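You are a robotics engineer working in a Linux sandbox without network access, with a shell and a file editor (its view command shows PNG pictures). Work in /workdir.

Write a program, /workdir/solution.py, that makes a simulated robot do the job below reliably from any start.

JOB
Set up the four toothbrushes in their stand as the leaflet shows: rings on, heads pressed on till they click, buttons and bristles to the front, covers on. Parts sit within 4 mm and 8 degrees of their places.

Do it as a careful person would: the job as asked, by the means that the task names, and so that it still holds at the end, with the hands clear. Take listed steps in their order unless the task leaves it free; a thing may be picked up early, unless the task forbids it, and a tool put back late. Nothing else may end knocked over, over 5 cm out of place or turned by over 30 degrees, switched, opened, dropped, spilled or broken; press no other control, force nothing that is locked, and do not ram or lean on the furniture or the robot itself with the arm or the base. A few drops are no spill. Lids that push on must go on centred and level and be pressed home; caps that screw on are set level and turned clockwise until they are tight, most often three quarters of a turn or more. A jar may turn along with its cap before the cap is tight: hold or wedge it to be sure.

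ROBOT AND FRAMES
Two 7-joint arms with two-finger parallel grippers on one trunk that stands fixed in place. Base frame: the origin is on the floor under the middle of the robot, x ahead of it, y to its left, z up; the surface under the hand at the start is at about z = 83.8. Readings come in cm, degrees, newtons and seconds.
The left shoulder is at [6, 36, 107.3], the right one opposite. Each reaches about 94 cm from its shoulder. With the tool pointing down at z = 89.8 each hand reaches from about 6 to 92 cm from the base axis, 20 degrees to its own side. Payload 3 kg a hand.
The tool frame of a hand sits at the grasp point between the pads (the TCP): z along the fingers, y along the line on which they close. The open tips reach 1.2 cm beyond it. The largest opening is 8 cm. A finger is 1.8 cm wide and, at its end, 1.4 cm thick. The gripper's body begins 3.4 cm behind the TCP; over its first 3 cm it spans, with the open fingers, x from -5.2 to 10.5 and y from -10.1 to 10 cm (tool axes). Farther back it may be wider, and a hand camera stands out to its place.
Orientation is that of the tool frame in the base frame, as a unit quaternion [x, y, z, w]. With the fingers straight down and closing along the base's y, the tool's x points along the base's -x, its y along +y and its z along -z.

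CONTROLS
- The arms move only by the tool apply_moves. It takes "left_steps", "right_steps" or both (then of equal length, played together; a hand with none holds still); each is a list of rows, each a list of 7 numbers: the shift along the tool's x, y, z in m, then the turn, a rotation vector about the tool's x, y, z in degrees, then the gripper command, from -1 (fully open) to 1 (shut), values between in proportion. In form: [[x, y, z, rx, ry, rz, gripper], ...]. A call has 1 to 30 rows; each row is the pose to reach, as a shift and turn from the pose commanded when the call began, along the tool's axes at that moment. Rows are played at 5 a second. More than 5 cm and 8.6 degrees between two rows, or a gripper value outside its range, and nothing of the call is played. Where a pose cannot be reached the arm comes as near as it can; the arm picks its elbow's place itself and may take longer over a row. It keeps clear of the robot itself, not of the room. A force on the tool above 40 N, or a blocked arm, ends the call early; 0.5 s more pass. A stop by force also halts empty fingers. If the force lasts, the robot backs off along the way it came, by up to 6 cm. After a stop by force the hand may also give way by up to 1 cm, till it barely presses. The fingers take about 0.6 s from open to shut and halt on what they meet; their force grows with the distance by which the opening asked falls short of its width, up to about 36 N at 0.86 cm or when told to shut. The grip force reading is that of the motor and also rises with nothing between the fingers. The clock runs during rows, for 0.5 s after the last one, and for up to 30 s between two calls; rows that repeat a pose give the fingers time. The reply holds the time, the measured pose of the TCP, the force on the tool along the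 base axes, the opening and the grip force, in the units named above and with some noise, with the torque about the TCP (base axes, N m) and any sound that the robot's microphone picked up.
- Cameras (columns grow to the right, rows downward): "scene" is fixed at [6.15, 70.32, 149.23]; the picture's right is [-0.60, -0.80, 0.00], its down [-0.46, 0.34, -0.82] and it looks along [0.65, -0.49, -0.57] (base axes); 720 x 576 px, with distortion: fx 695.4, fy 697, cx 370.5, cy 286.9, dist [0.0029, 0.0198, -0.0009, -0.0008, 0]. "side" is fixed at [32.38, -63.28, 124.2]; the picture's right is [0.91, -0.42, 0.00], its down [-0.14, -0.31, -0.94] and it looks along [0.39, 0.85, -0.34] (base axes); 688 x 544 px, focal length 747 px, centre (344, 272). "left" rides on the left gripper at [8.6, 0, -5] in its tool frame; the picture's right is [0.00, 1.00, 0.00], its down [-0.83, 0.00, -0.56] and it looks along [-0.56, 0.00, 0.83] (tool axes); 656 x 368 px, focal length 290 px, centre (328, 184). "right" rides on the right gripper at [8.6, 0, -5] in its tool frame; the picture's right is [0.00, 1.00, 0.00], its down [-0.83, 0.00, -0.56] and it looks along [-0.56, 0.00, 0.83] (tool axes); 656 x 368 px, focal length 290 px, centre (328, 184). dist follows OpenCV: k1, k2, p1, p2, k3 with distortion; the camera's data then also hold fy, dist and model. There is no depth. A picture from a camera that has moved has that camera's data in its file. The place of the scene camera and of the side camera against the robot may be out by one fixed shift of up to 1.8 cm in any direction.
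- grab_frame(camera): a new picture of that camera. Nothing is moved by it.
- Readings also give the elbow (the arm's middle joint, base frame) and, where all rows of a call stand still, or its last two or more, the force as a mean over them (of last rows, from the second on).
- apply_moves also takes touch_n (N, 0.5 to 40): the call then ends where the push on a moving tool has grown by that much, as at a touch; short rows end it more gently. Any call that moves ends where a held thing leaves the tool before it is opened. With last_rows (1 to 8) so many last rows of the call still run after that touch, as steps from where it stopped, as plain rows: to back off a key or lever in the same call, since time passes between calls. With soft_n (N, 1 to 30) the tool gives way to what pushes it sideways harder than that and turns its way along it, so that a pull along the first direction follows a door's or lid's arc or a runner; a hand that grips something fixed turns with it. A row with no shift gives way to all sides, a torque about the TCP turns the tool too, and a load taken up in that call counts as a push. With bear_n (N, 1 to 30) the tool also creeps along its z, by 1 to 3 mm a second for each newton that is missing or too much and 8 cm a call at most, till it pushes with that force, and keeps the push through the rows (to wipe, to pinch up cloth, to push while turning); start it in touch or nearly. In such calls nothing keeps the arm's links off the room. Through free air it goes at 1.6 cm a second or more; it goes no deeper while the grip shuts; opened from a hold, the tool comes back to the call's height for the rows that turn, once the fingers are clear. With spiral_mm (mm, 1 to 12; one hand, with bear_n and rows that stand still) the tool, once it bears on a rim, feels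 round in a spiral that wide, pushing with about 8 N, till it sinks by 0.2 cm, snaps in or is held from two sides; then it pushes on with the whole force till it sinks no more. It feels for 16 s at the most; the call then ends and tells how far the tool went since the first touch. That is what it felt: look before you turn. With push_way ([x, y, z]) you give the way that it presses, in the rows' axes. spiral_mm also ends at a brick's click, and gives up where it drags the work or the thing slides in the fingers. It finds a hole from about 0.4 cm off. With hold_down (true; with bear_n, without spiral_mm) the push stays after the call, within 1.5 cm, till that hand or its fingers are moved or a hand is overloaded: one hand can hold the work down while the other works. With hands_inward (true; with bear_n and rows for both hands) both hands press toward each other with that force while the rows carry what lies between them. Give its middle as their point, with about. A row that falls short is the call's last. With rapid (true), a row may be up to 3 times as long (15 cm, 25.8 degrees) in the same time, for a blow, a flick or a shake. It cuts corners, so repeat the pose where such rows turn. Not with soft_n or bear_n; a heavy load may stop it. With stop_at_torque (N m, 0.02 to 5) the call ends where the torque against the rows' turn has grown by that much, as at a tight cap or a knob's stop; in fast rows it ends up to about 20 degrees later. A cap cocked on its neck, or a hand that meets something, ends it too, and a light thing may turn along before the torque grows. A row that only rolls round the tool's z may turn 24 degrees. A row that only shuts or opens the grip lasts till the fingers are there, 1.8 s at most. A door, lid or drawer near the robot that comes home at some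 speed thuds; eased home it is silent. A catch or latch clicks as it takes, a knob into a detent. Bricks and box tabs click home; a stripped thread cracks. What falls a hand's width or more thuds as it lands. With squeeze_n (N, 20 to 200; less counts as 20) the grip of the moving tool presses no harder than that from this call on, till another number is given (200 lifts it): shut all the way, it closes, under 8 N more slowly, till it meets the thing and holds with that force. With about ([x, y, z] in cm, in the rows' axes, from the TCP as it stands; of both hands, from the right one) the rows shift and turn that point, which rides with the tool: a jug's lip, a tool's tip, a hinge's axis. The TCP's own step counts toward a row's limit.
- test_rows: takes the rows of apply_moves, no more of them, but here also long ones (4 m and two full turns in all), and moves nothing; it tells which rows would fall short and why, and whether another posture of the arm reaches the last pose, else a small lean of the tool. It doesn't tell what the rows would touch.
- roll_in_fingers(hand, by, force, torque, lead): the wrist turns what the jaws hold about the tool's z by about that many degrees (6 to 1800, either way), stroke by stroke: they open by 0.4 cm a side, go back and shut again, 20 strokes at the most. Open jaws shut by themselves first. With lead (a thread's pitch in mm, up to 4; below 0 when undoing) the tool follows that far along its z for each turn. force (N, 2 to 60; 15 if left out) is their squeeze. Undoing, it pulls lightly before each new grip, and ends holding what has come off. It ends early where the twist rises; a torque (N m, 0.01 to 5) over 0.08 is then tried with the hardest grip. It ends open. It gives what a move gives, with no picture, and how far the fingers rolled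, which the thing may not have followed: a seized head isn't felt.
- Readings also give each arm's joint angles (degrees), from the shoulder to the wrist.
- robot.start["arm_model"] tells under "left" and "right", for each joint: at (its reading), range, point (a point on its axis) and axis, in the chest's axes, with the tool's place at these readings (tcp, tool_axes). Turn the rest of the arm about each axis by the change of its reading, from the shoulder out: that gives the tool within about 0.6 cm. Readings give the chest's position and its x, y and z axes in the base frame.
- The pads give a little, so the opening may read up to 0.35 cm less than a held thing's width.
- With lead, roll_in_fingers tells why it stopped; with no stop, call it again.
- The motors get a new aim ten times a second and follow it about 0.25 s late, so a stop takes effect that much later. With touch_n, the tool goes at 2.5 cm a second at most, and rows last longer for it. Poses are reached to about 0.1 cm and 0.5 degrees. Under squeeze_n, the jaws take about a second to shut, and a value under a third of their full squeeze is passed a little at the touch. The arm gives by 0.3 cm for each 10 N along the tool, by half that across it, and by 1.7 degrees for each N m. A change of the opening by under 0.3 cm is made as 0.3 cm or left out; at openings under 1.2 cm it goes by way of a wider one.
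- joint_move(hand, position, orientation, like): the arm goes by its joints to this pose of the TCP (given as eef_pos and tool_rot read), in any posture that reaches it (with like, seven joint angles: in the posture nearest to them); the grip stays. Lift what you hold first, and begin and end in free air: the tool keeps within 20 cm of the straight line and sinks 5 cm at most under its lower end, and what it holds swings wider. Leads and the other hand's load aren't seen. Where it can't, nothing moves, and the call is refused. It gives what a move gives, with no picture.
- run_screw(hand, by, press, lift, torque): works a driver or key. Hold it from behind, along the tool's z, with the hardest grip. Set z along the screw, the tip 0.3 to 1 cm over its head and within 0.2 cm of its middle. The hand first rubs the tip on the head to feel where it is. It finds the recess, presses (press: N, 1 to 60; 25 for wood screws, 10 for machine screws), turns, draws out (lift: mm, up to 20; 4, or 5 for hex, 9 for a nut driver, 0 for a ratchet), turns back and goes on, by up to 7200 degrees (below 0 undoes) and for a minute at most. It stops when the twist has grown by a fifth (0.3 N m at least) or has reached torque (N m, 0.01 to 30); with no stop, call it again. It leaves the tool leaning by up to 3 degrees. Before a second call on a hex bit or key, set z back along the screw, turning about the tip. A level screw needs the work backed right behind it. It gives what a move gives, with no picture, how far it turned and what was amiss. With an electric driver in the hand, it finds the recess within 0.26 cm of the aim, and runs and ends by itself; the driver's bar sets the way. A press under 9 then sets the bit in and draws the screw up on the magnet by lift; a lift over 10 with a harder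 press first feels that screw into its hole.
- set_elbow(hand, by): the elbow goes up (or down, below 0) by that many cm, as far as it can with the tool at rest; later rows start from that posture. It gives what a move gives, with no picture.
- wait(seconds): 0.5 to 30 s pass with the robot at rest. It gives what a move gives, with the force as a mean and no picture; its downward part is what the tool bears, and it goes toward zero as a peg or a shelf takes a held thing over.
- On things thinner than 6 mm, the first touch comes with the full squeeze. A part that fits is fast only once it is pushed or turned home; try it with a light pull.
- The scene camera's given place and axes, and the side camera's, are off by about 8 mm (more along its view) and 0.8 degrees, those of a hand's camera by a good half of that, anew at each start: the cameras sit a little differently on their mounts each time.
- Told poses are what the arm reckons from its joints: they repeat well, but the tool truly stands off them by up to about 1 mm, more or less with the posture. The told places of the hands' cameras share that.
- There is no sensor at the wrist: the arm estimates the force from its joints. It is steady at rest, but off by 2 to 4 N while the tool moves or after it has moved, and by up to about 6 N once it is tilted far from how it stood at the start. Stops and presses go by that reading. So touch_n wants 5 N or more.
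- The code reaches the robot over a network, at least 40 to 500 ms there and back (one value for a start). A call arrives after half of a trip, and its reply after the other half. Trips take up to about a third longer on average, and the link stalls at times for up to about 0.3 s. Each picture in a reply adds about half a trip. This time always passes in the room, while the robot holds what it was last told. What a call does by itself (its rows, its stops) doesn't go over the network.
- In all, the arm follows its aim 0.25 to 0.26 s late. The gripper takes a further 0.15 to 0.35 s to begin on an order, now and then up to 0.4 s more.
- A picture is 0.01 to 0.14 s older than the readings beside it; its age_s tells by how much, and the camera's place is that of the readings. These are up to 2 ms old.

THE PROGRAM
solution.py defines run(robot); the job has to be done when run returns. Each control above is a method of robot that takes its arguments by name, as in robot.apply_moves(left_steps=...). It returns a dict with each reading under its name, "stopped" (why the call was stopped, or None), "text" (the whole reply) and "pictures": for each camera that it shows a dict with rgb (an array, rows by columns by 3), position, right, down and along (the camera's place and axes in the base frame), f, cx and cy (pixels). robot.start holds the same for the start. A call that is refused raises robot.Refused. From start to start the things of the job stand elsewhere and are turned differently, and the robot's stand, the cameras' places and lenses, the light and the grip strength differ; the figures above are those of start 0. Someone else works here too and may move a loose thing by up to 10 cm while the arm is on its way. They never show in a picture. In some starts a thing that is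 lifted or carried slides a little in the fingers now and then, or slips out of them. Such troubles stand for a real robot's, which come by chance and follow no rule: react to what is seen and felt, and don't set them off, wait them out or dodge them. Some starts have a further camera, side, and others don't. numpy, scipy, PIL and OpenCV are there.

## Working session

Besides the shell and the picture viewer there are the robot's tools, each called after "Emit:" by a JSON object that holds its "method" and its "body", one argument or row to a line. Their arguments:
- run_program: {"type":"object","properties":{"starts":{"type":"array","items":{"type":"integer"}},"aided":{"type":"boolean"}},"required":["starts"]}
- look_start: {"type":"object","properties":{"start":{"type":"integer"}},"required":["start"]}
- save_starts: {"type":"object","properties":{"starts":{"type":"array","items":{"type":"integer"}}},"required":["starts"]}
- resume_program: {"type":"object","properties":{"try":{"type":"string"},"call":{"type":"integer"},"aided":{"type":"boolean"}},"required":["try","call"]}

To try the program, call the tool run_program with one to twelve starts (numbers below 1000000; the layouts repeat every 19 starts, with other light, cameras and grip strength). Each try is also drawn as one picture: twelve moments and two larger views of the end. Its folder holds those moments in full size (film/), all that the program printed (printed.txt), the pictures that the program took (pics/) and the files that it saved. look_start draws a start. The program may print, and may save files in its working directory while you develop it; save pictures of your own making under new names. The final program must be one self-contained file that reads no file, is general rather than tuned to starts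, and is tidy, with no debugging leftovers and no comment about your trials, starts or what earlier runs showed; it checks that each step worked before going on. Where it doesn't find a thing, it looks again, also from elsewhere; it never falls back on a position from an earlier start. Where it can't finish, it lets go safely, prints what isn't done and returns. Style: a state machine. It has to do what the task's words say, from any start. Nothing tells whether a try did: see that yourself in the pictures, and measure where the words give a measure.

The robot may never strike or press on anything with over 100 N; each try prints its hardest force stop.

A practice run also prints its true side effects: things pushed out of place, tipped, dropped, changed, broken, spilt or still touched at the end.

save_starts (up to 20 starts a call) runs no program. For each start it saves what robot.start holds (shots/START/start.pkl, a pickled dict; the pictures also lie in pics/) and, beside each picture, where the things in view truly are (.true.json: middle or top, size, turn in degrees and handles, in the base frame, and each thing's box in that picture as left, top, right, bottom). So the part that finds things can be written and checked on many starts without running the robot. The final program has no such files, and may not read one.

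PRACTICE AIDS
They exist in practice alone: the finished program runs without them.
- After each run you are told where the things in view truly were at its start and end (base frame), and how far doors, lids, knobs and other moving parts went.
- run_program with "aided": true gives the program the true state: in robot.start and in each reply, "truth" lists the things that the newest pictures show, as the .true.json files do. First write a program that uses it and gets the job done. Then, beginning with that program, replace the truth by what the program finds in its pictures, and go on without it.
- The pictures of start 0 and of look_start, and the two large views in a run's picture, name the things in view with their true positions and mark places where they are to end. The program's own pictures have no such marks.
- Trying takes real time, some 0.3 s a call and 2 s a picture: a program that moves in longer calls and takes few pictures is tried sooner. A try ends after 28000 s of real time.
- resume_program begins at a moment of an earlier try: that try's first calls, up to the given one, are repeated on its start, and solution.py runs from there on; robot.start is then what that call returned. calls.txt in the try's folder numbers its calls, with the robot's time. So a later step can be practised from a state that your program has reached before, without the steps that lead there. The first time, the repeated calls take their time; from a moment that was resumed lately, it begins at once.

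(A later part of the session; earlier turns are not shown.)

```bash
cd /workdir && cat src/00_head.py src/10_shapes.py src/20_vision.py
```

```text
"""Sets up four electric toothbrushes in their stand: handles, rings, heads, covers.

Lengths are in cm and angles in degrees. Poses are 4 x 4 matrices. The frame of a part has
its origin in the middle of its foot, z up its axis and x towards its front.
"""
import collections
import dataclasses
import functools
import itertools
import math

import cv2
import numpy as np
from scipy.optimize import least_squares, linear_sum_assignment
from scipy.spatial import ConvexHull
from scipy.spatial.transform import Rotation

UP = np.array([0.0, 0.0, 1.0])


# --------------------------------------------------------------------------- poses

def pose(position=(0, 0, 0), rotation=None):
    result = np.eye(4)
    result[:3, 3] = position
    if rotation is not None:
        result[:3, :3] = rotation
    return result


def turn(vector):
    return Rotation.from_rotvec(vector, degrees=True).as_matrix()


def turn_vector(rotation):
    return Rotation.from_matrix(rotation[:3, :3]).as_rotvec(degrees=True)


def upright(position, yaw=0.0):
    return pose(position, turn(UP * yaw))


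def inverse(frame):
    return pose(-frame[:3, :3].T @ frame[:3, 3], frame[:3, :3].T)


def apply(frame, points):
    return np.asarray(points, float) @ frame[:3, :3].T + frame[:3, 3]


def shifted(frame, by):
    return pose(frame[:3, 3] + by, frame[:3, :3])


def raised(frame, by):
    return shifted(frame, UP * by)


def spun(frame, angle):
    """The pose turned about the upright line through its origin."""
    return pose(frame[:3, 3], turn(UP * angle) @ frame[:3, :3])


def norm(vector):
    return np.linalg.norm(vector, axis=-1)


def wrap(angle, period=360.0):
    return (angle + period / 2) % period - period / 2


def bearing(vector):
    return math.degrees(math.atan2(vector[1], vector[0]))


def heading(angle):
    return np.array([math.cos(math.radians(angle)), math.sin(math.radians(angle)), 0.0])


def yaw_of(frame):
    return bearing(frame[:3, 0])


def lying(frame):
    return frame[2, 2] < 0.75


def levelled(frame, height=0.0):
    """The upright pose that has the same yaw, and the same point at this height up its axis."""
    return upright(apply(frame, (0, 0, height)) - UP * height, yaw_of(frame))


def apart(first, second):
    """Distance and angle between two poses."""
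    return norm(first[:3, 3] - second[:3, 3]), norm(turn_vector(inverse(first) @ second))


def tool_pose(position, azimuth, pitch=0.0):
    """Fingers down, raised by `pitch` towards `azimuth`; the hand's camera is behind them."""
    along = heading(azimuth) * math.sin(math.radians(pitch)) - UP * math.cos(math.radians(pitch))
    closing = heading(azimuth + 90)
    return pose(position, np.column_stack([np.cross(closing, along), closing, along]))


def ramp(value, low, high):
    return np.clip((value - low) / (high - low), 0.0, 1.0)


# --------------------------------------------------------------------------- shapes

class Piece:
    """A convex body of one colour. A `skin` is only seen; it is no obstacle."""

    def __init__(self, colour, points, skin=False):
        hull = ConvexHull(points)
        self.colour = colour
        self.skin = skin
        self.points = hull.points[hull.vertices]
        self.planes = np.unique(hull.equations.round(6), axis=0)
        self.middle = (self.points.min(0) + self.points.max(0)) / 2
        self.half = self.points.max(0) - self.middle
        self.radius = norm(self.points - self.middle).max()
        self.faces = hull.points[hull.simplices]

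    def distance(self, points):
        return (points @ self.planes[:, :3].T + self.planes[:, 3]).max(-1)

    def entry(self, eye, rays):
        """How far unit rays from `eye` go till they meet the piece; infinite if they miss."""
        found = np.full(len(rays), np.inf)
        near = norm(np.cross(rays, self.middle - eye)) < self.radius
        if near.any():
            slope = rays[near] @ self.planes[:, :3].T
            slope[np.abs(slope) < 1e-9] = 1e-9
            crossing = -(self.planes[:, :3] @ eye + self.planes[:, 3]) / slope
            first = np.where(slope < 0, crossing, 0.0).max(1)
            last = np.where(slope > 0, crossing, np.inf).min(1)
            found[near] = np.where(first < last, first, np.inf)
        return found

    def surface(self, step):
        """Points all over the piece, about `step` apart."""
        points = [self.points]
        for corners in self.faces:
            count = int(norm(corners - np.roll(corners, 1, 0)).max() / step) + 1
            shares = [(i, j, count - i - j) for i in range(count + 1) for j in range(count + 1 - i)]
            points.append(np.array(shares) @ corners / count)
        points = np.vstack(points)
        return points[np.unique(np.round(points / (0.6 * step)), axis=0, return_index=True)[1]]


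def circle(radius, z=0.0, count=32):
    angles = np.arange(count) * 2 * np.pi / count
    return np.column_stack([radius * np.cos(angles), radius * np.sin(angles), np.full(count, z)])


def lathe(*profile):
    """Round about z, through (height, radius) pairs."""
    return np.vstack([circle(radius, z) for z, radius in profile])


def disc(radius, back, front, y, z):
    """Round about a line along x."""
    return lathe((back, radius), (front, radius))[:, [2, 0, 1]] + [0, y, z]


def box(xs, ys, zs):
    return np.array(list(itertools.product(xs, ys, zs)), float)


def rounded_square(half, corner, z):
    rim = circle(corner, z, 16) @ turn(UP * 11.25).T
    return rim + np.sign(rim) * [half - corner, half - corner, 0]


class Shape:
    """Pieces; the first is the one by whose colour the thing is found."""

    def __init__(self, pieces, step=0.4):
        self.pieces = pieces
        self.solids = [piece for piece in pieces if not piece.skin]
        self.corners = np.vstack([piece.points for piece in self.solids])
        self.middle = (self.corners.min(0) + self.corners.max(0)) / 2
        self.core = pieces[0].middle
        self.step = step

    def cloud(self):
        return np.vstack([piece.surface(self.step) for piece in self.solids])

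    def samples(self):
        """For each colour, some points of the surface that show it, and their normals."""
        groups = {}
        for piece in self.pieces:
            points = piece.surface(piece.radius / 12)
            normals = piece.planes[(points @ piece.planes[:, :3].T + piece.planes[:, 3]).argmax(1), :3]
            bare = np.all([other.distance(points + 0.02 * normals) > 0 for other in self.pieces], axis=0)
            groups.setdefault(piece.colour, []).append(np.hstack([points, normals])[bare])
        groups = {colour: np.vstack(rows) for colour, rows in groups.items() if colour != "steel"}
        return {colour: np.random.default_rng(0).permutation(rows)[:120].reshape(-1, 2, 3).swapaxes(0, 1)
                for colour, rows in groups.items()}

    def distance(self, points):
        """Least distance of the points from the shape; below 0 where one is inside."""
        least = np.inf
        for piece in self.solids:
            near = points[(np.abs(points - piece.middle) < piece.half + 2.5).all(1)]
            if len(near):
                least = min(least, piece.distance(near).min())
        return least


TRAY_HEIGHT = 0.8
STAND_HEIGHT = 3.6
HOLE_PLACES = (-7.5, -2.5, 2.5, 7.5)
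HOLE_FLOOR = 0.9
SHOULDER = 12.0
COLLAR = 12.8
SHAFT_TIP = 14.9
RING_HEIGHT = 0.72
BRISTLE_HEIGHT = 6.5
COVER_HEIGHT = 2.5
COVER_SEAT = (0.33, 0.0, 5.0)
HANDLE_COLOURS = ("teal", "black", "pink", "purple")
RING_COLOURS = ("yellow", "red", "green", "orange")


def handle_shape(colour):
    return Shape([
        Piece(colour, lathe((0, 1.25), (0.3, 1.31), (10.0, 1.33), (SHOULDER, 1.24))),
        Piece("white", lathe((SHOULDER, 0.75), (COLLAR, 0.75))),
        Piece("steel", lathe((COLLAR, 0.23), (14.55, 0.23), (SHAFT_TIP, 0.14))),
        Piece("button", disc(0.49, 1.1, 1.38, 0, 8.7), skin=True),
        Piece("button", box((1.1, 1.38), (-0.2, 0.2), (5.0, 6.5)), skin=True)])


def ring_shape(colour):
    return Shape([
        Piece(colour, lathe((0, 1.25), (RING_HEIGHT, 1.25))),
        Piece("opening", lathe((RING_HEIGHT - 0.01, 0.82), (RING_HEIGHT + 0.01, 0.82)), skin=True)])


def head_shape(colour):
    return Shape([
        Piece(colour, disc(0.69, 0.27, 1.04, 0, BRISTLE_HEIGHT)),
        Piece("white", lathe((0, 0.89), (2.2, 0.76), (3.3, 0.42))),
        Piece("white", lathe((3.3, 0.42), (4.4, 0.37))),
        Piece("white", lathe((4.4, 0.37), (5.9, 0.3))),
        Piece("white", disc(0.69, -0.3, 0.27, 0, BRISTLE_HEIGHT))], step=0.3)


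def cover_shape(colour):
    return Shape([Piece(colour, np.vstack([
        rounded_square(1.11, 0.42, 0), rounded_square(1.14, 0.44, 0.2),
        rounded_square(1.14, 0.44, COVER_HEIGHT - 0.18), rounded_square(1.09, 0.38, COVER_HEIGHT - 0.05),
        rounded_square(0.96, 0.22, COVER_HEIGHT)]))])


def stand_shape(colour):
    pieces = [Piece(colour, box((-3.5, 3.5), (-10.4, 10.4), (0, STAND_HEIGHT)))]
    for y in HOLE_PLACES:
        mouth = lathe((STAND_HEIGHT, 1.43), (STAND_HEIGHT + 0.01, 1.43)) + [0, y, 0]
        pieces.append(Piece("hole", mouth, skin=True))
    return Shape(pieces, step=0.8)


@functools.cache
def shape_of(kind, colour):
    makers = {"handle": handle_shape, "ring": ring_shape, "head": head_shape, "cover": cover_shape,
              "stand": stand_shape}
    return makers[kind](colour)


@functools.cache
def post_shape(radius, height):
    return Shape([Piece("wood", lathe((0, radius), (height, radius))[::2])], step=0.5)


FINGER_TIP = 1.2
HAND_BODY = [
    Piece("hand", np.vstack([box((-2.2, 2.2), (-9.7, 9.7), (-3.4,)),
                             box((-2.7, 2.7), (-10.2, 10.2), (-4.2,)),
                             box((-3.2, 3.2), (-10.3, 10.3), (-10.0,))])),
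    Piece("hand", box((-5.2, -2.5), (-3.5, 3.5), (-9.0, -4.4))),
    Piece("hand", np.vstack([box((7.2, 11.2), (-1.7, 1.7), (-8.2, -6.0)),
                             box((8.6, 10.0), (-1.7, 1.7), (-4.3,))])),
    Piece("hand", np.vstack([box((3.0,), (-1, 1), (-10.0, -8.0)), box((8.0,), (-1, 1), (-8.0, -6.0))])),
    Piece("hand", lathe((-26.0, 6.5), (-10.0, 6.5))[::2])]
HAND_CORNERS = np.vstack([piece.points for piece in HAND_BODY])


@functools.cache
def gripper_shape(gap, margin=0.0):
    """The hand at this opening, in the tool frame, with fingers stouter by `margin`."""
    half, wide = gap / 2, 0.9 + margin
    pad = box((-wide, wide), (half - margin, half + 1.4 + margin), (-0.65 - margin, FINGER_TIP + margin))
    shank = np.vstack([box((-wide, wide), (half + 0.7 - margin, half + 1.5 + margin), (-0.65,)),
                       box((-wide - 0.15, wide + 0.15), (half + 1.6 - margin, half + 2.7 + margin), (-2.3,))])
    root = box((-wide - 0.15, wide + 0.15), (half + 1.1, half + 2.7 + margin), (-3.5, -2.3))
    fingers = [Piece("hand", part * [1, side, 1]) for side in (-1, 1) for part in (pad, shank, root)]
    return Shape(fingers + HAND_BODY)

# --------------------------------------------------------------------------- pictures

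# colour: middle hue, hue tolerance, least saturation
HUES = {
    "teal": (174, 24, 0.30), "purple": (277, 24, 0.35), "pink": (334, 16, 0.22),
    "red": (0, 15, 0.48), "orange": (25, 12, 0.52), "yellow": (56, 10, 0.42),
    "green": (122, 28, 0.32), "blue": (213, 20, 0.25), "bristle": (213, 20, 0.45),
    "tray": (40, 9, 0.18),
}


def likeness(colour, rgb):
    """0 to 1: how well balanced pixels (the counter is grey at 0.5) match a colour."""
    hsv = cv2.cvtColor(np.ascontiguousarray(rgb, np.float32).reshape(-1, 1, 3), cv2.COLOR_RGB2HSV)
    hue, saturation, value = np.moveaxis(hsv.reshape(rgb.shape), -1, 0)
    if colour in HUES:
        middle, tolerance, least = HUES[colour]
        if colour == "yellow":
            tolerance = tolerance + 10 * ramp(saturation, 0.62, 0.78)
        return (ramp(np.abs(wrap(hue - middle)) / tolerance, 1.0, 0.6)
                * ramp(saturation, 0.8 * least, 1.15 * least) * ramp(value, 0.05, 0.12))
    if colour == "black":
        return ramp(value, 0.26, 0.16)
    if colour == "button":
        return ramp(saturation, 0.34, 0.22) * ramp(value, 0.2, 0.32)
    if colour == "white":
        return ramp(saturation, 0.42, 0.25) * ramp(value, 0.12, 0.25)
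    if colour == "steel":
        return ramp(saturation, 0.5, 0.3)
    return np.ones_like(value)


def blueness(rgb):
    return (rgb[..., 2] - rgb[..., 0]) / (rgb[..., 2] + rgb[..., 0] + 0.05)


class Camera:
    """What is known of a hand's camera: its error on the mount and its colour cast."""

    def __init__(self):
        self.error = np.zeros(6)
        self.gain = np.full(3, 1 / 290.0)


class View:
    """One picture of a hand's camera, with the tool's pose and opening at that moment.

    `load` is the shape and pose of a held part that is in the way.
    """

    def __init__(self, picture, camera, tool, gap, load=None):
        axes = np.column_stack([picture["right"], picture["down"], picture["along"]])
        self.told = pose(picture["position"], Rotation.from_matrix(axes).as_matrix())
        self.picture = picture
        self.raw = picture["rgb"]
        self.focal = picture["f"]
        self.centre = np.array([picture["cx"], picture["cy"]]) - 0.5
        self.size = np.array(self.raw.shape[1::-1])
        self.camera = camera
        self.tool = tool
        self.gap = round(gap, 1)
        self.load = load
        self.refresh()

    def refresh(self):
        self.place()
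        self.rgb = (self.raw * self.camera.gain).astype(np.float32)
        self._maps = {}

    def place(self):
        self.frame = self.told @ pose(self.camera.error[:3], turn(self.camera.error[3:]))
        self.eye = self.frame[:3, 3]

    def project(self, points):
        """Pixels and depths of points."""
        local = (np.asarray(points, float) - self.eye) @ self.frame[:3, :3]
        depth = local[..., 2]
        return local[..., :2] / np.maximum(depth, 0.01)[..., None] * self.focal + self.centre, depth

    def rays(self, pixels):
        local = np.concatenate([(pixels - self.centre) / self.focal, np.ones(pixels.shape[:-1] + (1,))], -1)
        return local @ self.frame[:3, :3].T / norm(local)[..., None]

    def on_level(self, pixels, z):
        rays = self.rays(pixels)
        return self.eye + rays * ((z - self.eye[2]) / rays[..., 2])[..., None]

    def within(self, pixels, margin=2):
        return ((pixels >= margin) & (pixels < self.size - 1 - margin)).all(-1)

    def free(self):
        """Mask of the pixels that the fingers and their load leave free."""
        if "free" not in self._maps:
            mask = np.ones(self.raw.shape[:2], np.uint8)
            bodies = [apply(self.tool, piece.points) for piece in gripper_shape(self.gap, 0.2).pieces[:6]]
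            if self.load:
                bodies += [apply(self.load[1], piece.points * [1.25, 1.25, 1]) for piece in self.load[0].solids]
            for points in bodies:
                cv2.fillConvexPoly(mask, cv2.convexHull(self.project(points)[0].astype(np.int32)), 0)
            self._maps["free"] = mask
        return self._maps["free"]

    def colour_map(self, colour):
        if colour not in self._maps:
            self._maps[colour] = likeness(colour, self.rgb)
        return self._maps[colour]

    def look_up(self, image, points):
        """Values of `image` where the points show, and whether they are in sight."""
        pixels, depth = self.project(points)
        seen = self.within(pixels) & (depth > 2)
        column, row = np.moveaxis(np.where(seen[..., None], pixels + 0.5, 0).astype(int), -1, 0)
        return image[row, column], seen & (self.free()[row, column] > 0)

    def top_view(self, image, grid, z):
        """`image` redrawn on a level grid at height z, and where that is in sight."""
        points = np.dstack([grid, np.full(grid.shape[:2], z)])
        pixels, depth = self.project(points)
        pixels = pixels.astype(np.float32)
        seen = cv2.remap(self.free(), pixels, None, cv2.INTER_NEAREST) > 0
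        seen &= self.within(pixels) & (depth > 2) & (norm(points - self.eye) < 48)
        return cv2.remap(image, pixels, None, cv2.INTER_LINEAR), seen


STATED_COUNTER_HEIGHT = 83.8
WORK_AREA = ((50.0, 98.0), (-55.0, 85.0))


@functools.cache
def level_grid(step, area=WORK_AREA):
    return np.dstack(np.meshgrid(np.arange(*area[0], step), np.arange(*area[1], step), indexing="ij"))


# --------------------------------------------------------------------------- calibration

def triangulate(views):
    """Points of the room that show alike in two of the views."""
    sift, matcher, found = cv2.SIFT_create(2500), cv2.BFMatcher(), []
    features = [sift.detectAndCompute(cv2.cvtColor(view.raw, cv2.COLOR_RGB2GRAY), view.free()) for view in views]
    for (a, (keys_a, looks_a)), (b, (keys_b, looks_b)) in itertools.combinations(zip(views, features), 2):
        if min(len(keys_a), len(keys_b)) < 10 or not 4 < norm(a.eye - b.eye) < 32:
            continue
        pairs = [best for best, second in matcher.knnMatch(looks_a, looks_b, k=2)
                 if best.distance < 0.75 * second.distance]
        if not pairs:
            continue
        rays_a = a.rays(np.array([keys_a[pair.queryIdx].pt for pair in pairs]))
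        rays_b = b.rays(np.array([keys_b[pair.trainIdx].pt for pair in pairs]))
        across = np.cross(rays_a, rays_b)
        sine = np.maximum(norm(across), 1e-6)
        along = (np.cross(b.eye - a.eye, rays_b) * across).sum(1) / sine ** 2
        miss = np.abs(across @ (b.eye - a.eye)) / sine
        good = (sine > 0.12) & (along > 8) & (along < 60) & (miss < 1.0)
        found.append(a.eye + rays_a[good] * along[good, None])
    return np.vstack(found + [np.zeros((0, 3))])


def counter_matches(views, height, reach):
    """Patches of the counter seen in two views: rows of view, view, pixel, pixel."""
    step, half = 0.08, 14
    grid = level_grid(step)
    textures, sights = [], []
    for view in views:
        texture, seen = view.top_view(view.raw.mean(2, dtype=np.float32), grid, height)
        textures.append(cv2.GaussianBlur(texture, (0, 0), 1) - cv2.GaussianBlur(texture, (0, 0), 5))
        sights.append(cv2.erode(seen.astype(np.uint8), np.ones((2 * half + 1,) * 2)))
    rows, wide = [], half + reach
    for i, j in itertools.combinations(range(len(views)), 2):
        for a, b in np.argwhere((sights[i] & sights[j])[wide:-wide:20, wide:-wide:20]) * 20 + wide:
            patch = textures[i][a - half:a + half + 1, b - half:b + half + 1]
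            if np.median(np.abs(patch)) < 1.5:
                continue
            fits = cv2.matchTemplate(textures[j][a - wide:a + wide + 1, b - wide:b + wide + 1], patch,
                                     cv2.TM_CCOEFF_NORMED)
            r, c = np.unravel_index(fits.argmax(), fits.shape)
            if fits[r, c] < 0.72 or min(r, c) == 0 or max(r, c) == 2 * reach:
                continue
            before, after = fits[[r - 1, r], [c, c - 1]], fits[[r + 1, r], [c, c + 1]]
            bend = before + after - 2 * fits[r, c]
            if bend.max() < -0.03:
                moved = grid[a, b] + step * (np.array([r, c]) - reach + 0.5 * (before - after) / bend)
                rows.append([i, j, *views[i].project([*grid[a, b], height])[0],
                             *views[j].project([*moved, height])[0]])
    return np.array(rows).reshape(-1, 6)


def calibrate(views):
    """Finds the camera's error and colour cast from the counter's grain.

    Returns points on the counter, or None if the views have too little of it in common.
    """
    camera = views[0].camera
    heights = triangulate(views)[:, 2]
    heights = heights[np.abs(heights - views[0].eye[2] + 30) < 20]
    if len(heights) < 20:
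        return None
    crowd = np.abs(heights[:, None] - heights) < 1.0
    state = np.append(camera.error, np.median(heights[crowd[crowd.sum(1).argmax()]]))

    def landings(state):
        camera.error = state[:6]
        first, second = np.zeros((2, len(rows), 3))
        for index, view in enumerate(views):
            view.place()
            first[rows[:, 0] == index] = view.on_level(rows[rows[:, 0] == index, 2:4], state[6])
            second[rows[:, 1] == index] = view.on_level(rows[rows[:, 1] == index, 4:6], state[6])
        return first, second

    def misfit(free, fixed):
        first, second = landings(np.append(free, fixed))
        return np.concatenate([(first - second)[:, :2].ravel(), 0.02 * free[:6]])

    for reach, scale in ((24, 0.1), (8, 0.04), (3, 0.03)):
        rows = counter_matches(views, state[6], reach)
        if len(rows) < 60:
            return None
        state = least_squares(misfit, state, loss="cauchy", f_scale=scale, args=([],)).x
        landings(state)
    if abs(state[6] - STATED_COUNTER_HEIGHT) < 0.4:
        state[6] = STATED_COUNTER_HEIGHT
        state[:6] = least_squares(misfit, state[:6], loss="cauchy", f_scale=0.03, args=(state[6:],)).x
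    first, second = landings(state)
    good = norm(first - second) < 0.08
    if good.sum() < 60:
        return None
    colours = []
    for index, view in enumerate(views):
        column, row = rows[good & (rows[:, 0] == index), 2:4].astype(int).T
        colours.append(cv2.blur(view.raw, (7, 7))[row, column].astype(float))
    colours = np.vstack(colours)
    cast = np.median(colours / colours.mean(1, keepdims=True), axis=0)
    camera.gain = 0.5 / (cast * np.median(colours.mean(1)))
    for view in views:
        view.refresh()
    return first[good]


# --------------------------------------------------------------------------- fitting shapes to pictures

def first_hits(view, pixels, bodies):
    """For each pixel the body and the piece that it shows (-1 for none), and the distance."""
    rays = view.rays(pixels)
    body_hit, piece_hit = np.full((2, len(rays)), -1)
    distance = np.full(len(rays), np.inf)
    for number, (shape, frame) in enumerate(bodies):
        eye, local = apply(inverse(frame), view.eye), rays @ frame[:3, :3]
        for index, piece in enumerate(shape.pieces):
            entry = piece.entry(eye, local) if piece.distance(eye) > 0 else distance
            nearer = entry < distance
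            body_hit[nearer], piece_hit[nearer], distance[nearer] = number, index, entry[nearer]
    return body_hit, piece_hit, distance


def outline(view, shape, frame, others, spacing=2.5):
    """The shape's visible edges: points in its frame, pixels, outward normals, colour on each side."""
    found = []
    for index, piece in enumerate(shape.pieces):
        pixels, depth = view.project(apply(frame, piece.points))
        if depth.min() < 2:
            continue
        corners = cv2.convexHull(pixels.astype(np.float32), returnPoints=False)[:, 0]
        sides = pixels[np.roll(corners, -1)] - pixels[corners]
        lengths = np.maximum(norm(sides), 1e-6)
        ends = np.cumsum(lengths)
        marks = np.arange(spacing / 2, ends[-1], max(spacing, ends[-1] / 200))
        side = np.searchsorted(ends, marks)
        share = (1 - (ends[side] - marks) / lengths[side])[:, None]
        points = piece.points[corners[side]] * (1 - share) + piece.points[np.roll(corners, -1)[side]] * share
        normals = sides[side][:, ::-1] * [1, -1] / lengths[side, None]
        normals *= np.sign(((pixels[corners[side]] - pixels.mean(0)) * normals).sum(1))[:, None]
        found.append(np.column_stack([points, normals, np.full(len(side), index)]))
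    found = np.vstack(found + [np.zeros((0, 6))])
    pixels, _ = view.project(apply(frame, found[:, :3]))
    inside = view.within(pixels, 4)
    found, pixels = found[inside], pixels[inside]
    points, normals, owner = found[:, :3], found[:, 3:5], found[:, 5].astype(int)
    bodies = [(shape, frame), (gripper_shape(view.gap, 0.12), view.tool), *others]
    body, piece, distance = first_hits(view, np.vstack([pixels - 1.2 * normals, pixels + 1.5 * normals]), bodies)
    colours = np.array([piece.colour for piece in shape.pieces] + [""])
    shown = np.where(body == 0, colours[np.where(body == 0, piece, -1)], "")
    count = len(points)
    hidden = (body[count:] > 0) & (distance[count:] < norm(apply(frame, points) - view.eye) - 0.3)
    keep = (shown[:count] == colours[owner]) & (shown[count:] != colours[owner]) & ~hidden
    return points[keep], pixels[keep], normals[keep], colours[owner][keep], shown[count:][keep]


def edge_candidates(view, pixels, normals, inner, outer, reach):
    """The three likeliest edges along each normal: offsets in pixels, and weights."""
    steps = np.arange(-reach - 3, reach + 4)
    tangents = normals[:, ::-1] * [-1, 1]
    line = pixels[:, None] + steps[None, :, None] * normals[:, None]
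    profile = np.mean([cv2.remap(view.rgb, (line + k * tangents[:, None]).astype(np.float32), None,
                                 cv2.INTER_LINEAR, borderMode=cv2.BORDER_REPLICATE) for k in (-1, 0, 1)], axis=0)
    change = profile[:, 2:] - profile[:, :-2]
    light = change.mean(2)
    slope = np.sqrt(light ** 2 + ((change - light[..., None]) ** 2).sum(2))
    left, middle, right = slope[:, 1:-3], slope[:, 2:-2], slope[:, 3:-1]
    within, beyond = profile[:, 1:-5], profile[:, 5:-1]
    weight = np.where((middle >= left) & (middle > right), middle / (middle + 0.08), 0.0)
    for colour, around in set(zip(inner, outer)):
        mine = (inner == colour) & (outer == around)
        if colour == "hole":
            gate = ramp(beyond[mine].mean(2) - within[mine].mean(2), 0.0, 0.08)
        elif colour == "opening":
            gate = likeness(around, beyond[mine]) * ramp(beyond[mine].max(2) - within[mine].max(2), -0.05, 0.1)
        elif colour == "blue":
            gate = (ramp(blueness(within[mine]) - blueness(beyond[mine]), 0.02, 0.12)
                    * ramp(blueness(within[mine]), -0.12, 0.0) * ramp(blueness(beyond[mine]), 0.22, 0.1))
        else:
            gate = likeness(colour, within[mine])
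            if colour in HUES or colour == "black":
                gate = gate * (1 - 0.9 * likeness(colour, beyond[mine]))
            elif around in HUES:
                gate = gate * likeness(around, beyond[mine])
        weight[mine] *= gate
    offset = steps[3:-3] + 0.5 * (left - right) / np.minimum(left + right - 2 * middle, -1e-6)
    best = np.argsort(-weight, axis=1)[:, :3]
    weight = np.take_along_axis(weight, best, 1)
    return np.where(weight > 0, np.take_along_axis(offset, best, 1), 0.0), weight


class Fit:
    """A fitted pose. `support` is the share of its edges that the pictures bear out."""

    def __init__(self, frame, borne_out, colours):
        self.frame = frame
        self.borne_out = borne_out
        self.colours = colours
        self.count = len(borne_out)
        self.support = self.support_of(*set(colours) - {"opening"})
        self.score = 0.0

    def support_of(self, *colours):
        mine = np.isin(self.colours, colours)
        return float(self.borne_out[mine].mean()) if mine.sum() >= 8 else 0.0


class Doubt:
    """How far off a pose may be: shifts along and turns about the axes of the frame `about`."""

    def __init__(self, about, shifts, turns):
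        self.about = about
        self.sizes = np.array([*shifts, *turns], float)


def fit(shape, guess, views, doubt, others=(), reach=0.35):
    """Moves a shape from `guess` onto its edges in the views.

    `others` are (shape, pose) pairs that may hide it. `reach` is how far edges are sought at first.
    """
    firmness = np.diag(1 / np.append(doubt.sizes, 0.3) ** 2)
    state = np.zeros(7)

    def frame_at(state):
        return doubt.about @ pose(state[:3], turn(state[3:6])) @ inverse(doubt.about) @ guess

    for share in (1.0, 0.5, 0.25, 0.0):
        frame, lines = frame_at(state), []
        for view in views:
            hiding = [*others, view.load] if view.load else others
            points, pixels, normals, inner, outer = outline(view, shape, frame, hiding)
            if not len(points):
                continue
            spots = apply(frame, points)
            depth = view.project(spots)[1]
            width = int(np.clip(share * reach * view.focal / np.median(depth), 2, 30))
            across = np.column_stack([normals, -((pixels - view.centre) * normals).sum(1) / view.focal])
            by_shift = across @ view.frame[:3, :3].T @ doubt.about[:3, :3] * (view.focal / depth)[:, None]
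            by_turn = np.radians(np.cross(apply(inverse(doubt.about), spots) - state[:3], by_shift))
            lines.append((np.column_stack([by_shift, by_turn, np.ones(len(points))]), inner,
                          np.full(len(points), width), *edge_candidates(view, pixels, normals, inner, outer, width)))
        if not lines:
            return Fit(guess, np.zeros(0), np.zeros(0, str))
        slopes, colours, widths, offsets, weights = (np.concatenate(column) for column in zip(*lines))
        origin = np.append(state[:6], 0.0)
        for narrowing in (0.8, 0.55, 0.4, 0.3, 0.3):
            blur = np.maximum(narrowing * widths, 0.6)[:, None]
            miss = offsets - (slopes @ (state - origin))[:, None]
            pull = weights * np.exp(-0.5 * (miss / blur) ** 2)
            total = pull.sum(1)
            trust = total / (total + 0.15)
            target = (pull * offsets).sum(1) / np.maximum(total, 1e-9) + slopes @ origin
            information = slopes.T @ (slopes * trust[:, None]) + firmness
            state = np.linalg.solve(information, slopes.T @ (trust * target))
    borne_out = ((np.abs(miss) < 1.0) & (weights > 0.15)).any(1)
    return Fit(frame_at(state), borne_out, colours)
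```

```bash
cd /workdir && cat src/25_finding.py src/30_arm.py
```

```text
# --------------------------------------------------------------------------- finding things

def agreement(shape, frames, views):
    """0 to 1 for each of the poses: how well the views show the shape's colours there."""
    turns, places = frames[:, :3, :3].swapaxes(1, 2), frames[:, None, :3, 3]
    scores, weights = [], []
    for colour, (points, normals) in shape.samples.items():
        points, normals = points @ turns + places, normals @ turns
        matched, looked = np.full(len(frames), 1.0), np.full(len(frames), 3.0)
        for view in views:
            image = 1 - view.colour_map(shape.pieces[0].colour) if colour == "opening" else view.colour_map(colour)
            values, seen = view.look_up(image, points)
            sight = view.eye - points
            facing = seen * np.clip(3 * (normals * sight).sum(-1) / norm(sight), 0, 1)
            matched += (facing * values).sum(1)
            looked += facing.sum(1)
        scores.append(matched / looked)
        weights.append(1.0 if colour in HUES or colour == "black" else 0.3)
    return np.average(scores, axis=0, weights=weights)


def search(shape, guess, views, doubt):
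    """The pose within the doubt round `guess` whose colours agree best, and that agreement."""
    chance = np.random.default_rng(0)
    states = np.zeros((1, 6))
    for share in (1.0, 0.5, 0.25, 0.12):
        states = np.vstack([states, chance.choice(states, 110) + share * doubt.sizes * chance.normal(size=(110, 6))])
        moves = np.tile(np.eye(4), (len(states), 1, 1))
        moves[:, :3, :3], moves[:, :3, 3] = turn(states[:, 3:]), states[:, :3]
        frames = doubt.about @ moves @ inverse(doubt.about) @ guess
        scores = agreement(shape, frames, views)
        best = np.argsort(0.002 * norm(states / doubt.sizes) ** 2 - scores)[:8]
        states = states[best]
    return frames[best[0]], scores[best[0]]


def views_of(point, views, most=4):
    """The nearest views that have the point in sight."""
    showing = [view for view in views if view.within(view.project(point)[0], 12) and view.project(point)[1] > 4]
    return sorted(showing, key=lambda view: norm(view.eye - point))[:most]


def resting(shape, shift, yaw, lift=0.03, lean=0.3):
    """Gives the doubt about a pose of a thing that stands or lies on something."""
    return lambda frame: Doubt(pose(apply(frame, shape.core)), (shift, shift, lift), (lean, lean, yaw))


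def locate(shape, guesses, views, others, doubt_at):
    """The best fit of a shape near one of the guesses; its `score` also weighs the colours.

    `doubt_at` gives the doubt about a guess.
    """
    views = views_of(apply(guesses[0], shape.core), views)
    rough = sorted((search(shape, guess, views, doubt_at(guess)) for guess in guesses), key=lambda found: -found[1])
    best = Fit(guesses[0], np.zeros(0), np.zeros(0, str))
    for frame, agreed in rough[:8]:
        if agreed > max(0.4, rough[0][1] - 0.07):
            doubt = doubt_at(frame)
            narrowed = Doubt(doubt.about, np.minimum(doubt.sizes[:3], 0.3), np.minimum(doubt.sizes[3:], 10))
            found = fit(shape, frame, views, narrowed, others)
            found.score = found.borne_out.sum() / max(found.count, 30) * agreement(shape, found.frame[None], views)[0]
            best = max(best, found, key=lambda found: found.score)
    return best


GRID_STEP = 0.25


def level_mean(views, images, z):
    """The mean over the views of what their images show at each cell of the level grid."""
    tops = [view.top_view(image, level_grid(GRID_STEP), z) for view, image in zip(views, images)]
    return sum(top * seen for top, seen in tops) / (sum(seen.astype(np.float32) for _, seen in tops) + 0.3)


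def peaks(votes, count, least, spacing):
    """Places of the level grid with the most votes."""
    grid, votes, found = level_grid(GRID_STEP), votes.copy(), []
    while len(found) < count and votes.max() > least:
        found.append(grid[np.unravel_index(votes.argmax(), votes.shape)])
        votes[norm(grid - found[-1]) < spacing] = 0
    return found


def blurred(image, width):
    return cv2.GaussianBlur(image, (0, 0), width / GRID_STEP)


def colour_votes(views, colour, heights, width):
    images = [view.colour_map(colour) for view in views]
    votes = np.prod([blurred(level_mean(views, images, z), width) for z in heights], axis=0) ** (1 / len(heights))
    return votes - blurred(votes, 3.0)


def read_labels(frame, views):
    """For the stand at this pose: how much each label shows each handle's and each ring's colour."""
    patch = box((3.5,), (-1.6, -1.3, 1.3, 1.6), (1.2, 1.8, 2.4))
    dot = box((3.5,), (-0.3, 0, 0.3), (1.5, 1.8, 2.1))
    shown = np.zeros((2, 4, 4))
    for view in views:
        if apply(inverse(frame), view.eye)[0] > 7:
            for row, (points, colours) in enumerate(((patch, HANDLE_COLOURS), (dot, RING_COLOURS))):
                for (slot, y), (index, colour) in itertools.product(enumerate(HOLE_PLACES), enumerate(colours)):
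                    values, seen = view.look_up(view.colour_map(colour), apply(frame, points + [0, y, 0]))
                    shown[row, slot, index] = max(shown[row, slot, index], (values * seen).mean())
    return shown


def label_match(shown):
    return np.mean([table[linear_sum_assignment(-table)] for table in shown])


def find_stand(views, counter, guesses, others):
    """The stand's pose, by its row of holes or else from the guesses; None if it doesn't show."""
    light = level_mean(views, [np.minimum(view.rgb.mean(2), 0.8) for view in views], counter + STAND_HEIGHT)
    around = [np.roll(blurred(light, 0.2), np.round(heading(angle)[:2] * 2.1 / GRID_STEP).astype(int), (0, 1))
              for angle in range(0, 360, 30)]
    holes = np.clip(np.sort(around, axis=0)[2] - blurred(light, 0.6), 0, 0.2)
    yaws = np.arange(0, 180, 2)
    rows = np.array([sum(np.roll(holes, np.round(heading(yaw + 90)[:2] * y / GRID_STEP).astype(int), (0, 1))
                         for y in HOLE_PLACES) for yaw in yaws])
    for place in peaks(rows.max(0), 3, 0.1, 3.0):
        cell = np.round((place - level_grid(GRID_STEP)[0, 0]) / GRID_STEP).astype(int)
        guesses = [*guesses, upright([*place, counter], yaws[rows[:, cell[0], cell[1]].argmax()])]
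    shape, best, best_score = shape_of("stand", "white"), None, 0.0
    for guess in guesses:
        near = views_of(guess[:3, 3], views)
        found = fit(shape, guess, near, resting(shape, 0.5, 4)(guess), others(guess), reach=0.6)
        for frame in (found.frame, found.frame @ upright((0, 0, 0), 180)):
            labels = label_match(read_labels(frame, views))
            if found.support > 0.45 and labels > 0.3 and found.support + labels > best_score:
                best, best_score = frame, found.support + labels
    return best


def find_backdrop(points, counter, behind):
    """The leaflet's plane, as a normal towards the robot and an offset; it lies beyond x = `behind`."""
    points = points[(points[:, 2] > counter + 1.5) & (points[:, 0] > behind)]
    chance, best = np.random.default_rng(0), []
    for _ in range(600 if len(points) > 20 else 0):
        a, b, c = points[chance.choice(len(points), 3, replace=False)]
        normal = np.cross(b - a, c - a)
        normal = -np.sign(normal[0]) * normal / max(norm(normal), 1e-6)
        near = points[np.abs((points - a) @ normal) < 0.5]
        if normal[0] < -0.6 and 0 < normal[2] < 0.75 and len(near) > len(best):
            best = near
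    if len(best) < 20:
        normal = np.array([-0.9, 0.0, 0.436])
        return normal, -normal @ [behind + 5, 0, counter]
    normal = np.linalg.svd(best - best.mean(0), full_matrices=False)[2][2]
    normal *= -np.sign(normal[0])
    return normal, -normal @ best.mean(0)


def level_at(place, views, counter):
    """The height of what a thing at this place stands on: a tray, if its colour shows round it."""
    around = circle(2.3, counter + TRAY_HEIGHT) + [place[0], place[1], 0]
    shown = [view.look_up(view.colour_map("tray"), around) for view in views_of(around.mean(0), views)]
    share = sum(values[seen].sum() for values, seen in shown) / (sum(seen.sum() for _, seen in shown) + 1)
    return counter + TRAY_HEIGHT * (share > 0.45)


# kind: heights at which its colour shows when it stands, its width, yaws to try, least score
LOOKS = {
    "handle": ((3.5, 6, 8.5, 11), 0.7, range(0, 360, 45), 0.25),
    "ring": ((0.2,), 0.9, (0,), 0.3),
    "cover": ((1.0,), 0.7, (0, 30, 60), 0.25),
    "head": ((6.2,), 0.4, range(0, 360, 45), 0.25),
}


def standing_fits(kind, colour, count, views, counter, others):
    heights, width, yaws, least = LOOKS[kind]
    shape, tray, fits = shape_of(kind, colour), counter + TRAY_HEIGHT, []
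    for place in peaks(colour_votes(views, colour, tray + np.array(heights), width), count + 5, 0.06, 2.0):
        foot = [*place, level_at(place, views, counter)]
        guesses = [upright(foot, yaw) @ pose(-shape.core * [1, 1, 0]) for yaw in yaws]
        fits.append(locate(shape, guesses, views, others, resting(shape, 0.4, 15)))
        if len(distinct(fits, count, 1.6 * least, shape, others)) == count:
            break
    return fits


def lying_fits(colour, views, counter, others):
    """Fits of a handle that has fallen over; it shows as a stripe of its colour."""
    shape, grid, fits = shape_of("handle", colour), level_grid(GRID_STEP), []
    for level in (counter + 1.3, counter + 2.8):
        votes = np.maximum(colour_votes(views, colour, [level + 0.4], 0.6), 0)
        for middle in peaks(blurred(votes, 2.0), 3, 0.03, 8.0):
            for _ in range(3):
                near = norm(grid - middle) < 7
                middle = np.average(grid[near], axis=0, weights=votes[near] ** 2 + 1e-9)
            along = np.linalg.eigh(np.cov(grid[near].T, aweights=votes[near] ** 2 + 1e-9))[1][:, 1]
            guesses = [upright([*middle, level], bearing(way)) @ pose(rotation=turn((0, 90, 0)))
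                       @ upright(-shape.core, roll) for way in (along, -along) for roll in range(0, 360, 90)]
            fits.append(locate(shape, guesses, views, others, resting(shape, 0.6, 5, lift=0.5, lean=5)))
    return fits


def find_parts(kind, colour, count, views, counter, others):
    """Poses of up to `count` parts of one kind on the counter or a tray."""
    shape, least = shape_of(kind, colour), LOOKS[kind][3]
    fits = standing_fits(kind, colour, count, views, counter, others)
    if kind == "handle" and not distinct(fits, count, 1.6 * least, shape, others):
        fits += lying_fits(colour, views, counter, others)
    return distinct(fits, count, least, shape, others)


def distinct(fits, count, least, shape, others):
    """Poses of the best fits that lie neither in each other nor in other things."""
    frames = []
    for found in sorted(fits, key=lambda found: -found.score):
        middle = apply(found.frame, shape.middle)[None]
        bodies = [*others, *((shape, frame) for frame in frames)]
        if found.score > least and all(body.distance(apply(inverse(frame), middle)) > 0.3 for body, frame in bodies):
            frames.append(found.frame)
    return frames[:count]


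# --------------------------------------------------------------------------- arms

class Setback(Exception):
    """A step didn't go as planned."""


UPPER_ARM, ELBOW_OFFSET, FOREARM, WRIST_OFFSET, HAND_LENGTH = 32.66, 8.25, 39.28, 8.8, 21.04
LONGEST_STRETCH = 71.5
MIDDLE_ROLL, ROLL_PLAY = -45.0, 152.0


class Posture:
    """How an arm stands, elbow up, with its tool at a pose.

    With a `lean` below 0 the upper arm leans back, and the shoulder may swing round to its stop.
    """

    def __init__(self, shoulder, tool):
        along = tool[:3, 2]
        self.flange = tool[:3, 3] - HAND_LENGTH * along
        forearm = self.flange - shoulder
        for _ in range(3):
            outward = forearm - (forearm @ along) * along
            outward /= norm(outward)
            self.wrist = self.flange - WRIST_OFFSET * outward
            self.stretch = norm(self.wrist - shoulder)
            line = (self.wrist - shoulder) / self.stretch
            above = UP - line[2] * line
            run = min(UPPER_ARM, (UPPER_ARM ** 2 - FOREARM ** 2 + self.stretch ** 2) / (2 * self.stretch))
            self.elbow = shoulder + run * line + math.sqrt(UPPER_ARM ** 2 - run ** 2) * above / norm(above)
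            forearm = (self.wrist - self.elbow) / norm(self.wrist - self.elbow)
        self.across = np.cross(outward, along)
        self.lean = (self.elbow - shoulder) @ heading(bearing(line)) - ELBOW_OFFSET
        roll = np.sign(shoulder[1]) * math.degrees(math.atan2(-outward @ tool[:3, 1], -outward @ tool[:3, 0]))
        self.roll = wrap(roll - MIDDLE_ROLL) + MIDDLE_ROLL
        self.possible = (30 < self.stretch < LONGEST_STRETCH and abs(self.roll - MIDDLE_ROLL) < ROLL_PLAY
                         and -0.85 < forearm @ along < 0.9)

    def distance(self, points):
        """Least distance of the points from the forearm and the wrist."""
        least = np.inf
        for start, end in ((self.elbow, self.wrist + 7 * self.across), (self.elbow, self.wrist - 7 * self.across),
                           (self.wrist, self.flange)):
            share = np.clip((points - start) @ (end - start) / norm(end - start) ** 2, 0, 1)
            least = min(least, norm(points - start - share[:, None] * (end - start)).min(initial=np.inf) - 6.0)
        return least


def between(first, second, share):
    swing = turn_vector(second @ inverse(first))
    return pose(first[:3, 3] + share * (second[:3, 3] - first[:3, 3]), turn(share * swing) @ first[:3, :3])


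def paced(path, step):
    """Poses a row apart along a path, `step` apart at the most, easing off at both its ends."""
    ends = np.cumsum([0, *(max(distance / step, angle / 7.5, 0.05) for distance, angle in map(apart, path, path[1:]))])
    shares = np.linspace(0, 1, math.ceil(1.5 * ends[-1]) + 1)[1:]
    marks = np.interp((3 - 2 * shares) * shares ** 2 * ends[-1], ends, range(len(path)))
    legs = np.minimum(marks.astype(int), len(path) - 2)
    return [between(path[leg], path[leg + 1], mark - leg) for leg, mark in zip(legs, marks)]


class Arm:
    """One arm, with its latest readings and its camera."""

    def __init__(self, robot, side, readings):
        self.robot = robot
        self.side = side
        self.readings = readings
        self.sign = 1 if side == "left" else -1
        self.shoulder = np.array(readings["chest position"]) + [6.0, 36.0 * self.sign, 0.0]
        self.camera = Camera()
        self.calibrated = False
        self.first_joints = list(readings[side + "_joint angles"])
        self.grip = 1 - self.gap / 4
        self.load = None
        self.in_hand = None

    @property
    def tool(self):
        rotation = Rotation.from_quat(self.readings[self.side + "_tool_rot"])
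        return pose(self.readings[self.side + "_eef_pos"], rotation.as_matrix())

    @property
    def gap(self):
        return min(8.0, max(0.0, self.readings[self.side + "_finger_gap"]))

    @property
    def span(self):
        """The opening that the fingers have or are about to take."""
        return self.gap if self.load else 4 * (1 - self.grip)

    def rows(self, poses):
        steps = [inverse(self.tool) @ each for each in poses]
        return {self.side + "_steps": [[*map(float, step[:3, 3] / 100), *map(float, turn_vector(step)), self.grip]
                                       for step in steps]}

    def play(self, poses, **options):
        """Plays one row for each pose. Returns why the call stopped early, if it did."""
        reply = self.robot.apply_moves(**self.rows(poses), **options)
        self.readings.update(reply, heard=reply.get("heard", ""))
        if self.load and self.gap < 0.2:
            lost, self.load = self.load, None
            raise Setback(f"the {lost} slipped out of the fingers")
        if self.load and "left the tool" in (reply["stopped"] or ""):
            raise Setback(f"the {self.load} slid in the fingers")
        return reply["stopped"]

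    def follow(self, path):
        """Goes through the poses of a path: slowly with a load, else briskly from corner to corner."""
        if self.load:
            poses = paced([self.tool, *path], 1.2)
        else:
            poses = [each for leg in zip([self.tool, *path], path) for each in paced(leg, 3.5)]
        poses.append(poses[-1])
        for first in range(0, len(poses), 29):
            part = poses[first:first + 29]
            stopped = self.play([between(self.tool, part[0], 0.5), *part] if first else part)
            if stopped or apart(self.tool, part[-1])[0] > 2:
                raise Setback(f"the {self.side} arm didn't get through: {stopped}")
        if any(np.greater(apart(self.tool, path[-1]), (0.12, 0.8))):
            self.play([path[-1]] * 2)

    def twisted(self):
        """Whether the elbow has wandered far from its usual place."""
        return norm(Posture(self.shoulder, self.tool).elbow - self.readings[self.side + "_elbow"]) > 12

    def untwist(self, goal):
        """Goes through free air to a pose, into the posture that the arm had at first."""
        self.readings.update(self.robot.joint_move(
            hand=self.side, position=goal[:3, 3].tolist(),
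            orientation=Rotation.from_matrix(goal[:3, :3]).as_quat().tolist(), like=self.first_joints))

    def feel_towards(self, goal, force, step=0.35):
        """Goes slowly to a pose. Returns whether it met something on the way."""
        count = int(np.clip(apart(self.tool, goal)[0] / step, 2, 28))
        poses = [between(self.tool, goal, min(1, i / count)) for i in range(1, count + 2)]
        return bool(self.play(poses, touch_n=force))

    def bear_down(self, force, rows, **options):
        down = [float(share) for share in -self.tool[2, :3]]
        self.play([self.tool] * rows, bear_n=force, push_way=down, **options)

    def aim_opening(self, gap):
        """Sets the opening that the fingers take during the next move."""
        self.grip = 1 - gap / 4

    def open_to(self, gap):
        self.aim_opening(gap)
        self.load = None
        self.play([self.tool] * 3)

    def shut(self):
        self.grip = 1.0
        self.play([self.tool] * 3)

    def held_body(self):
        return (self.load.shape, self.tool @ self.in_hand) if self.load else None

    def look(self):
        picture = self.robot.grab_frame(camera=self.side)["pictures"][self.side]
        return View(picture, self.camera, self.tool, self.gap, self.held_body())
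```

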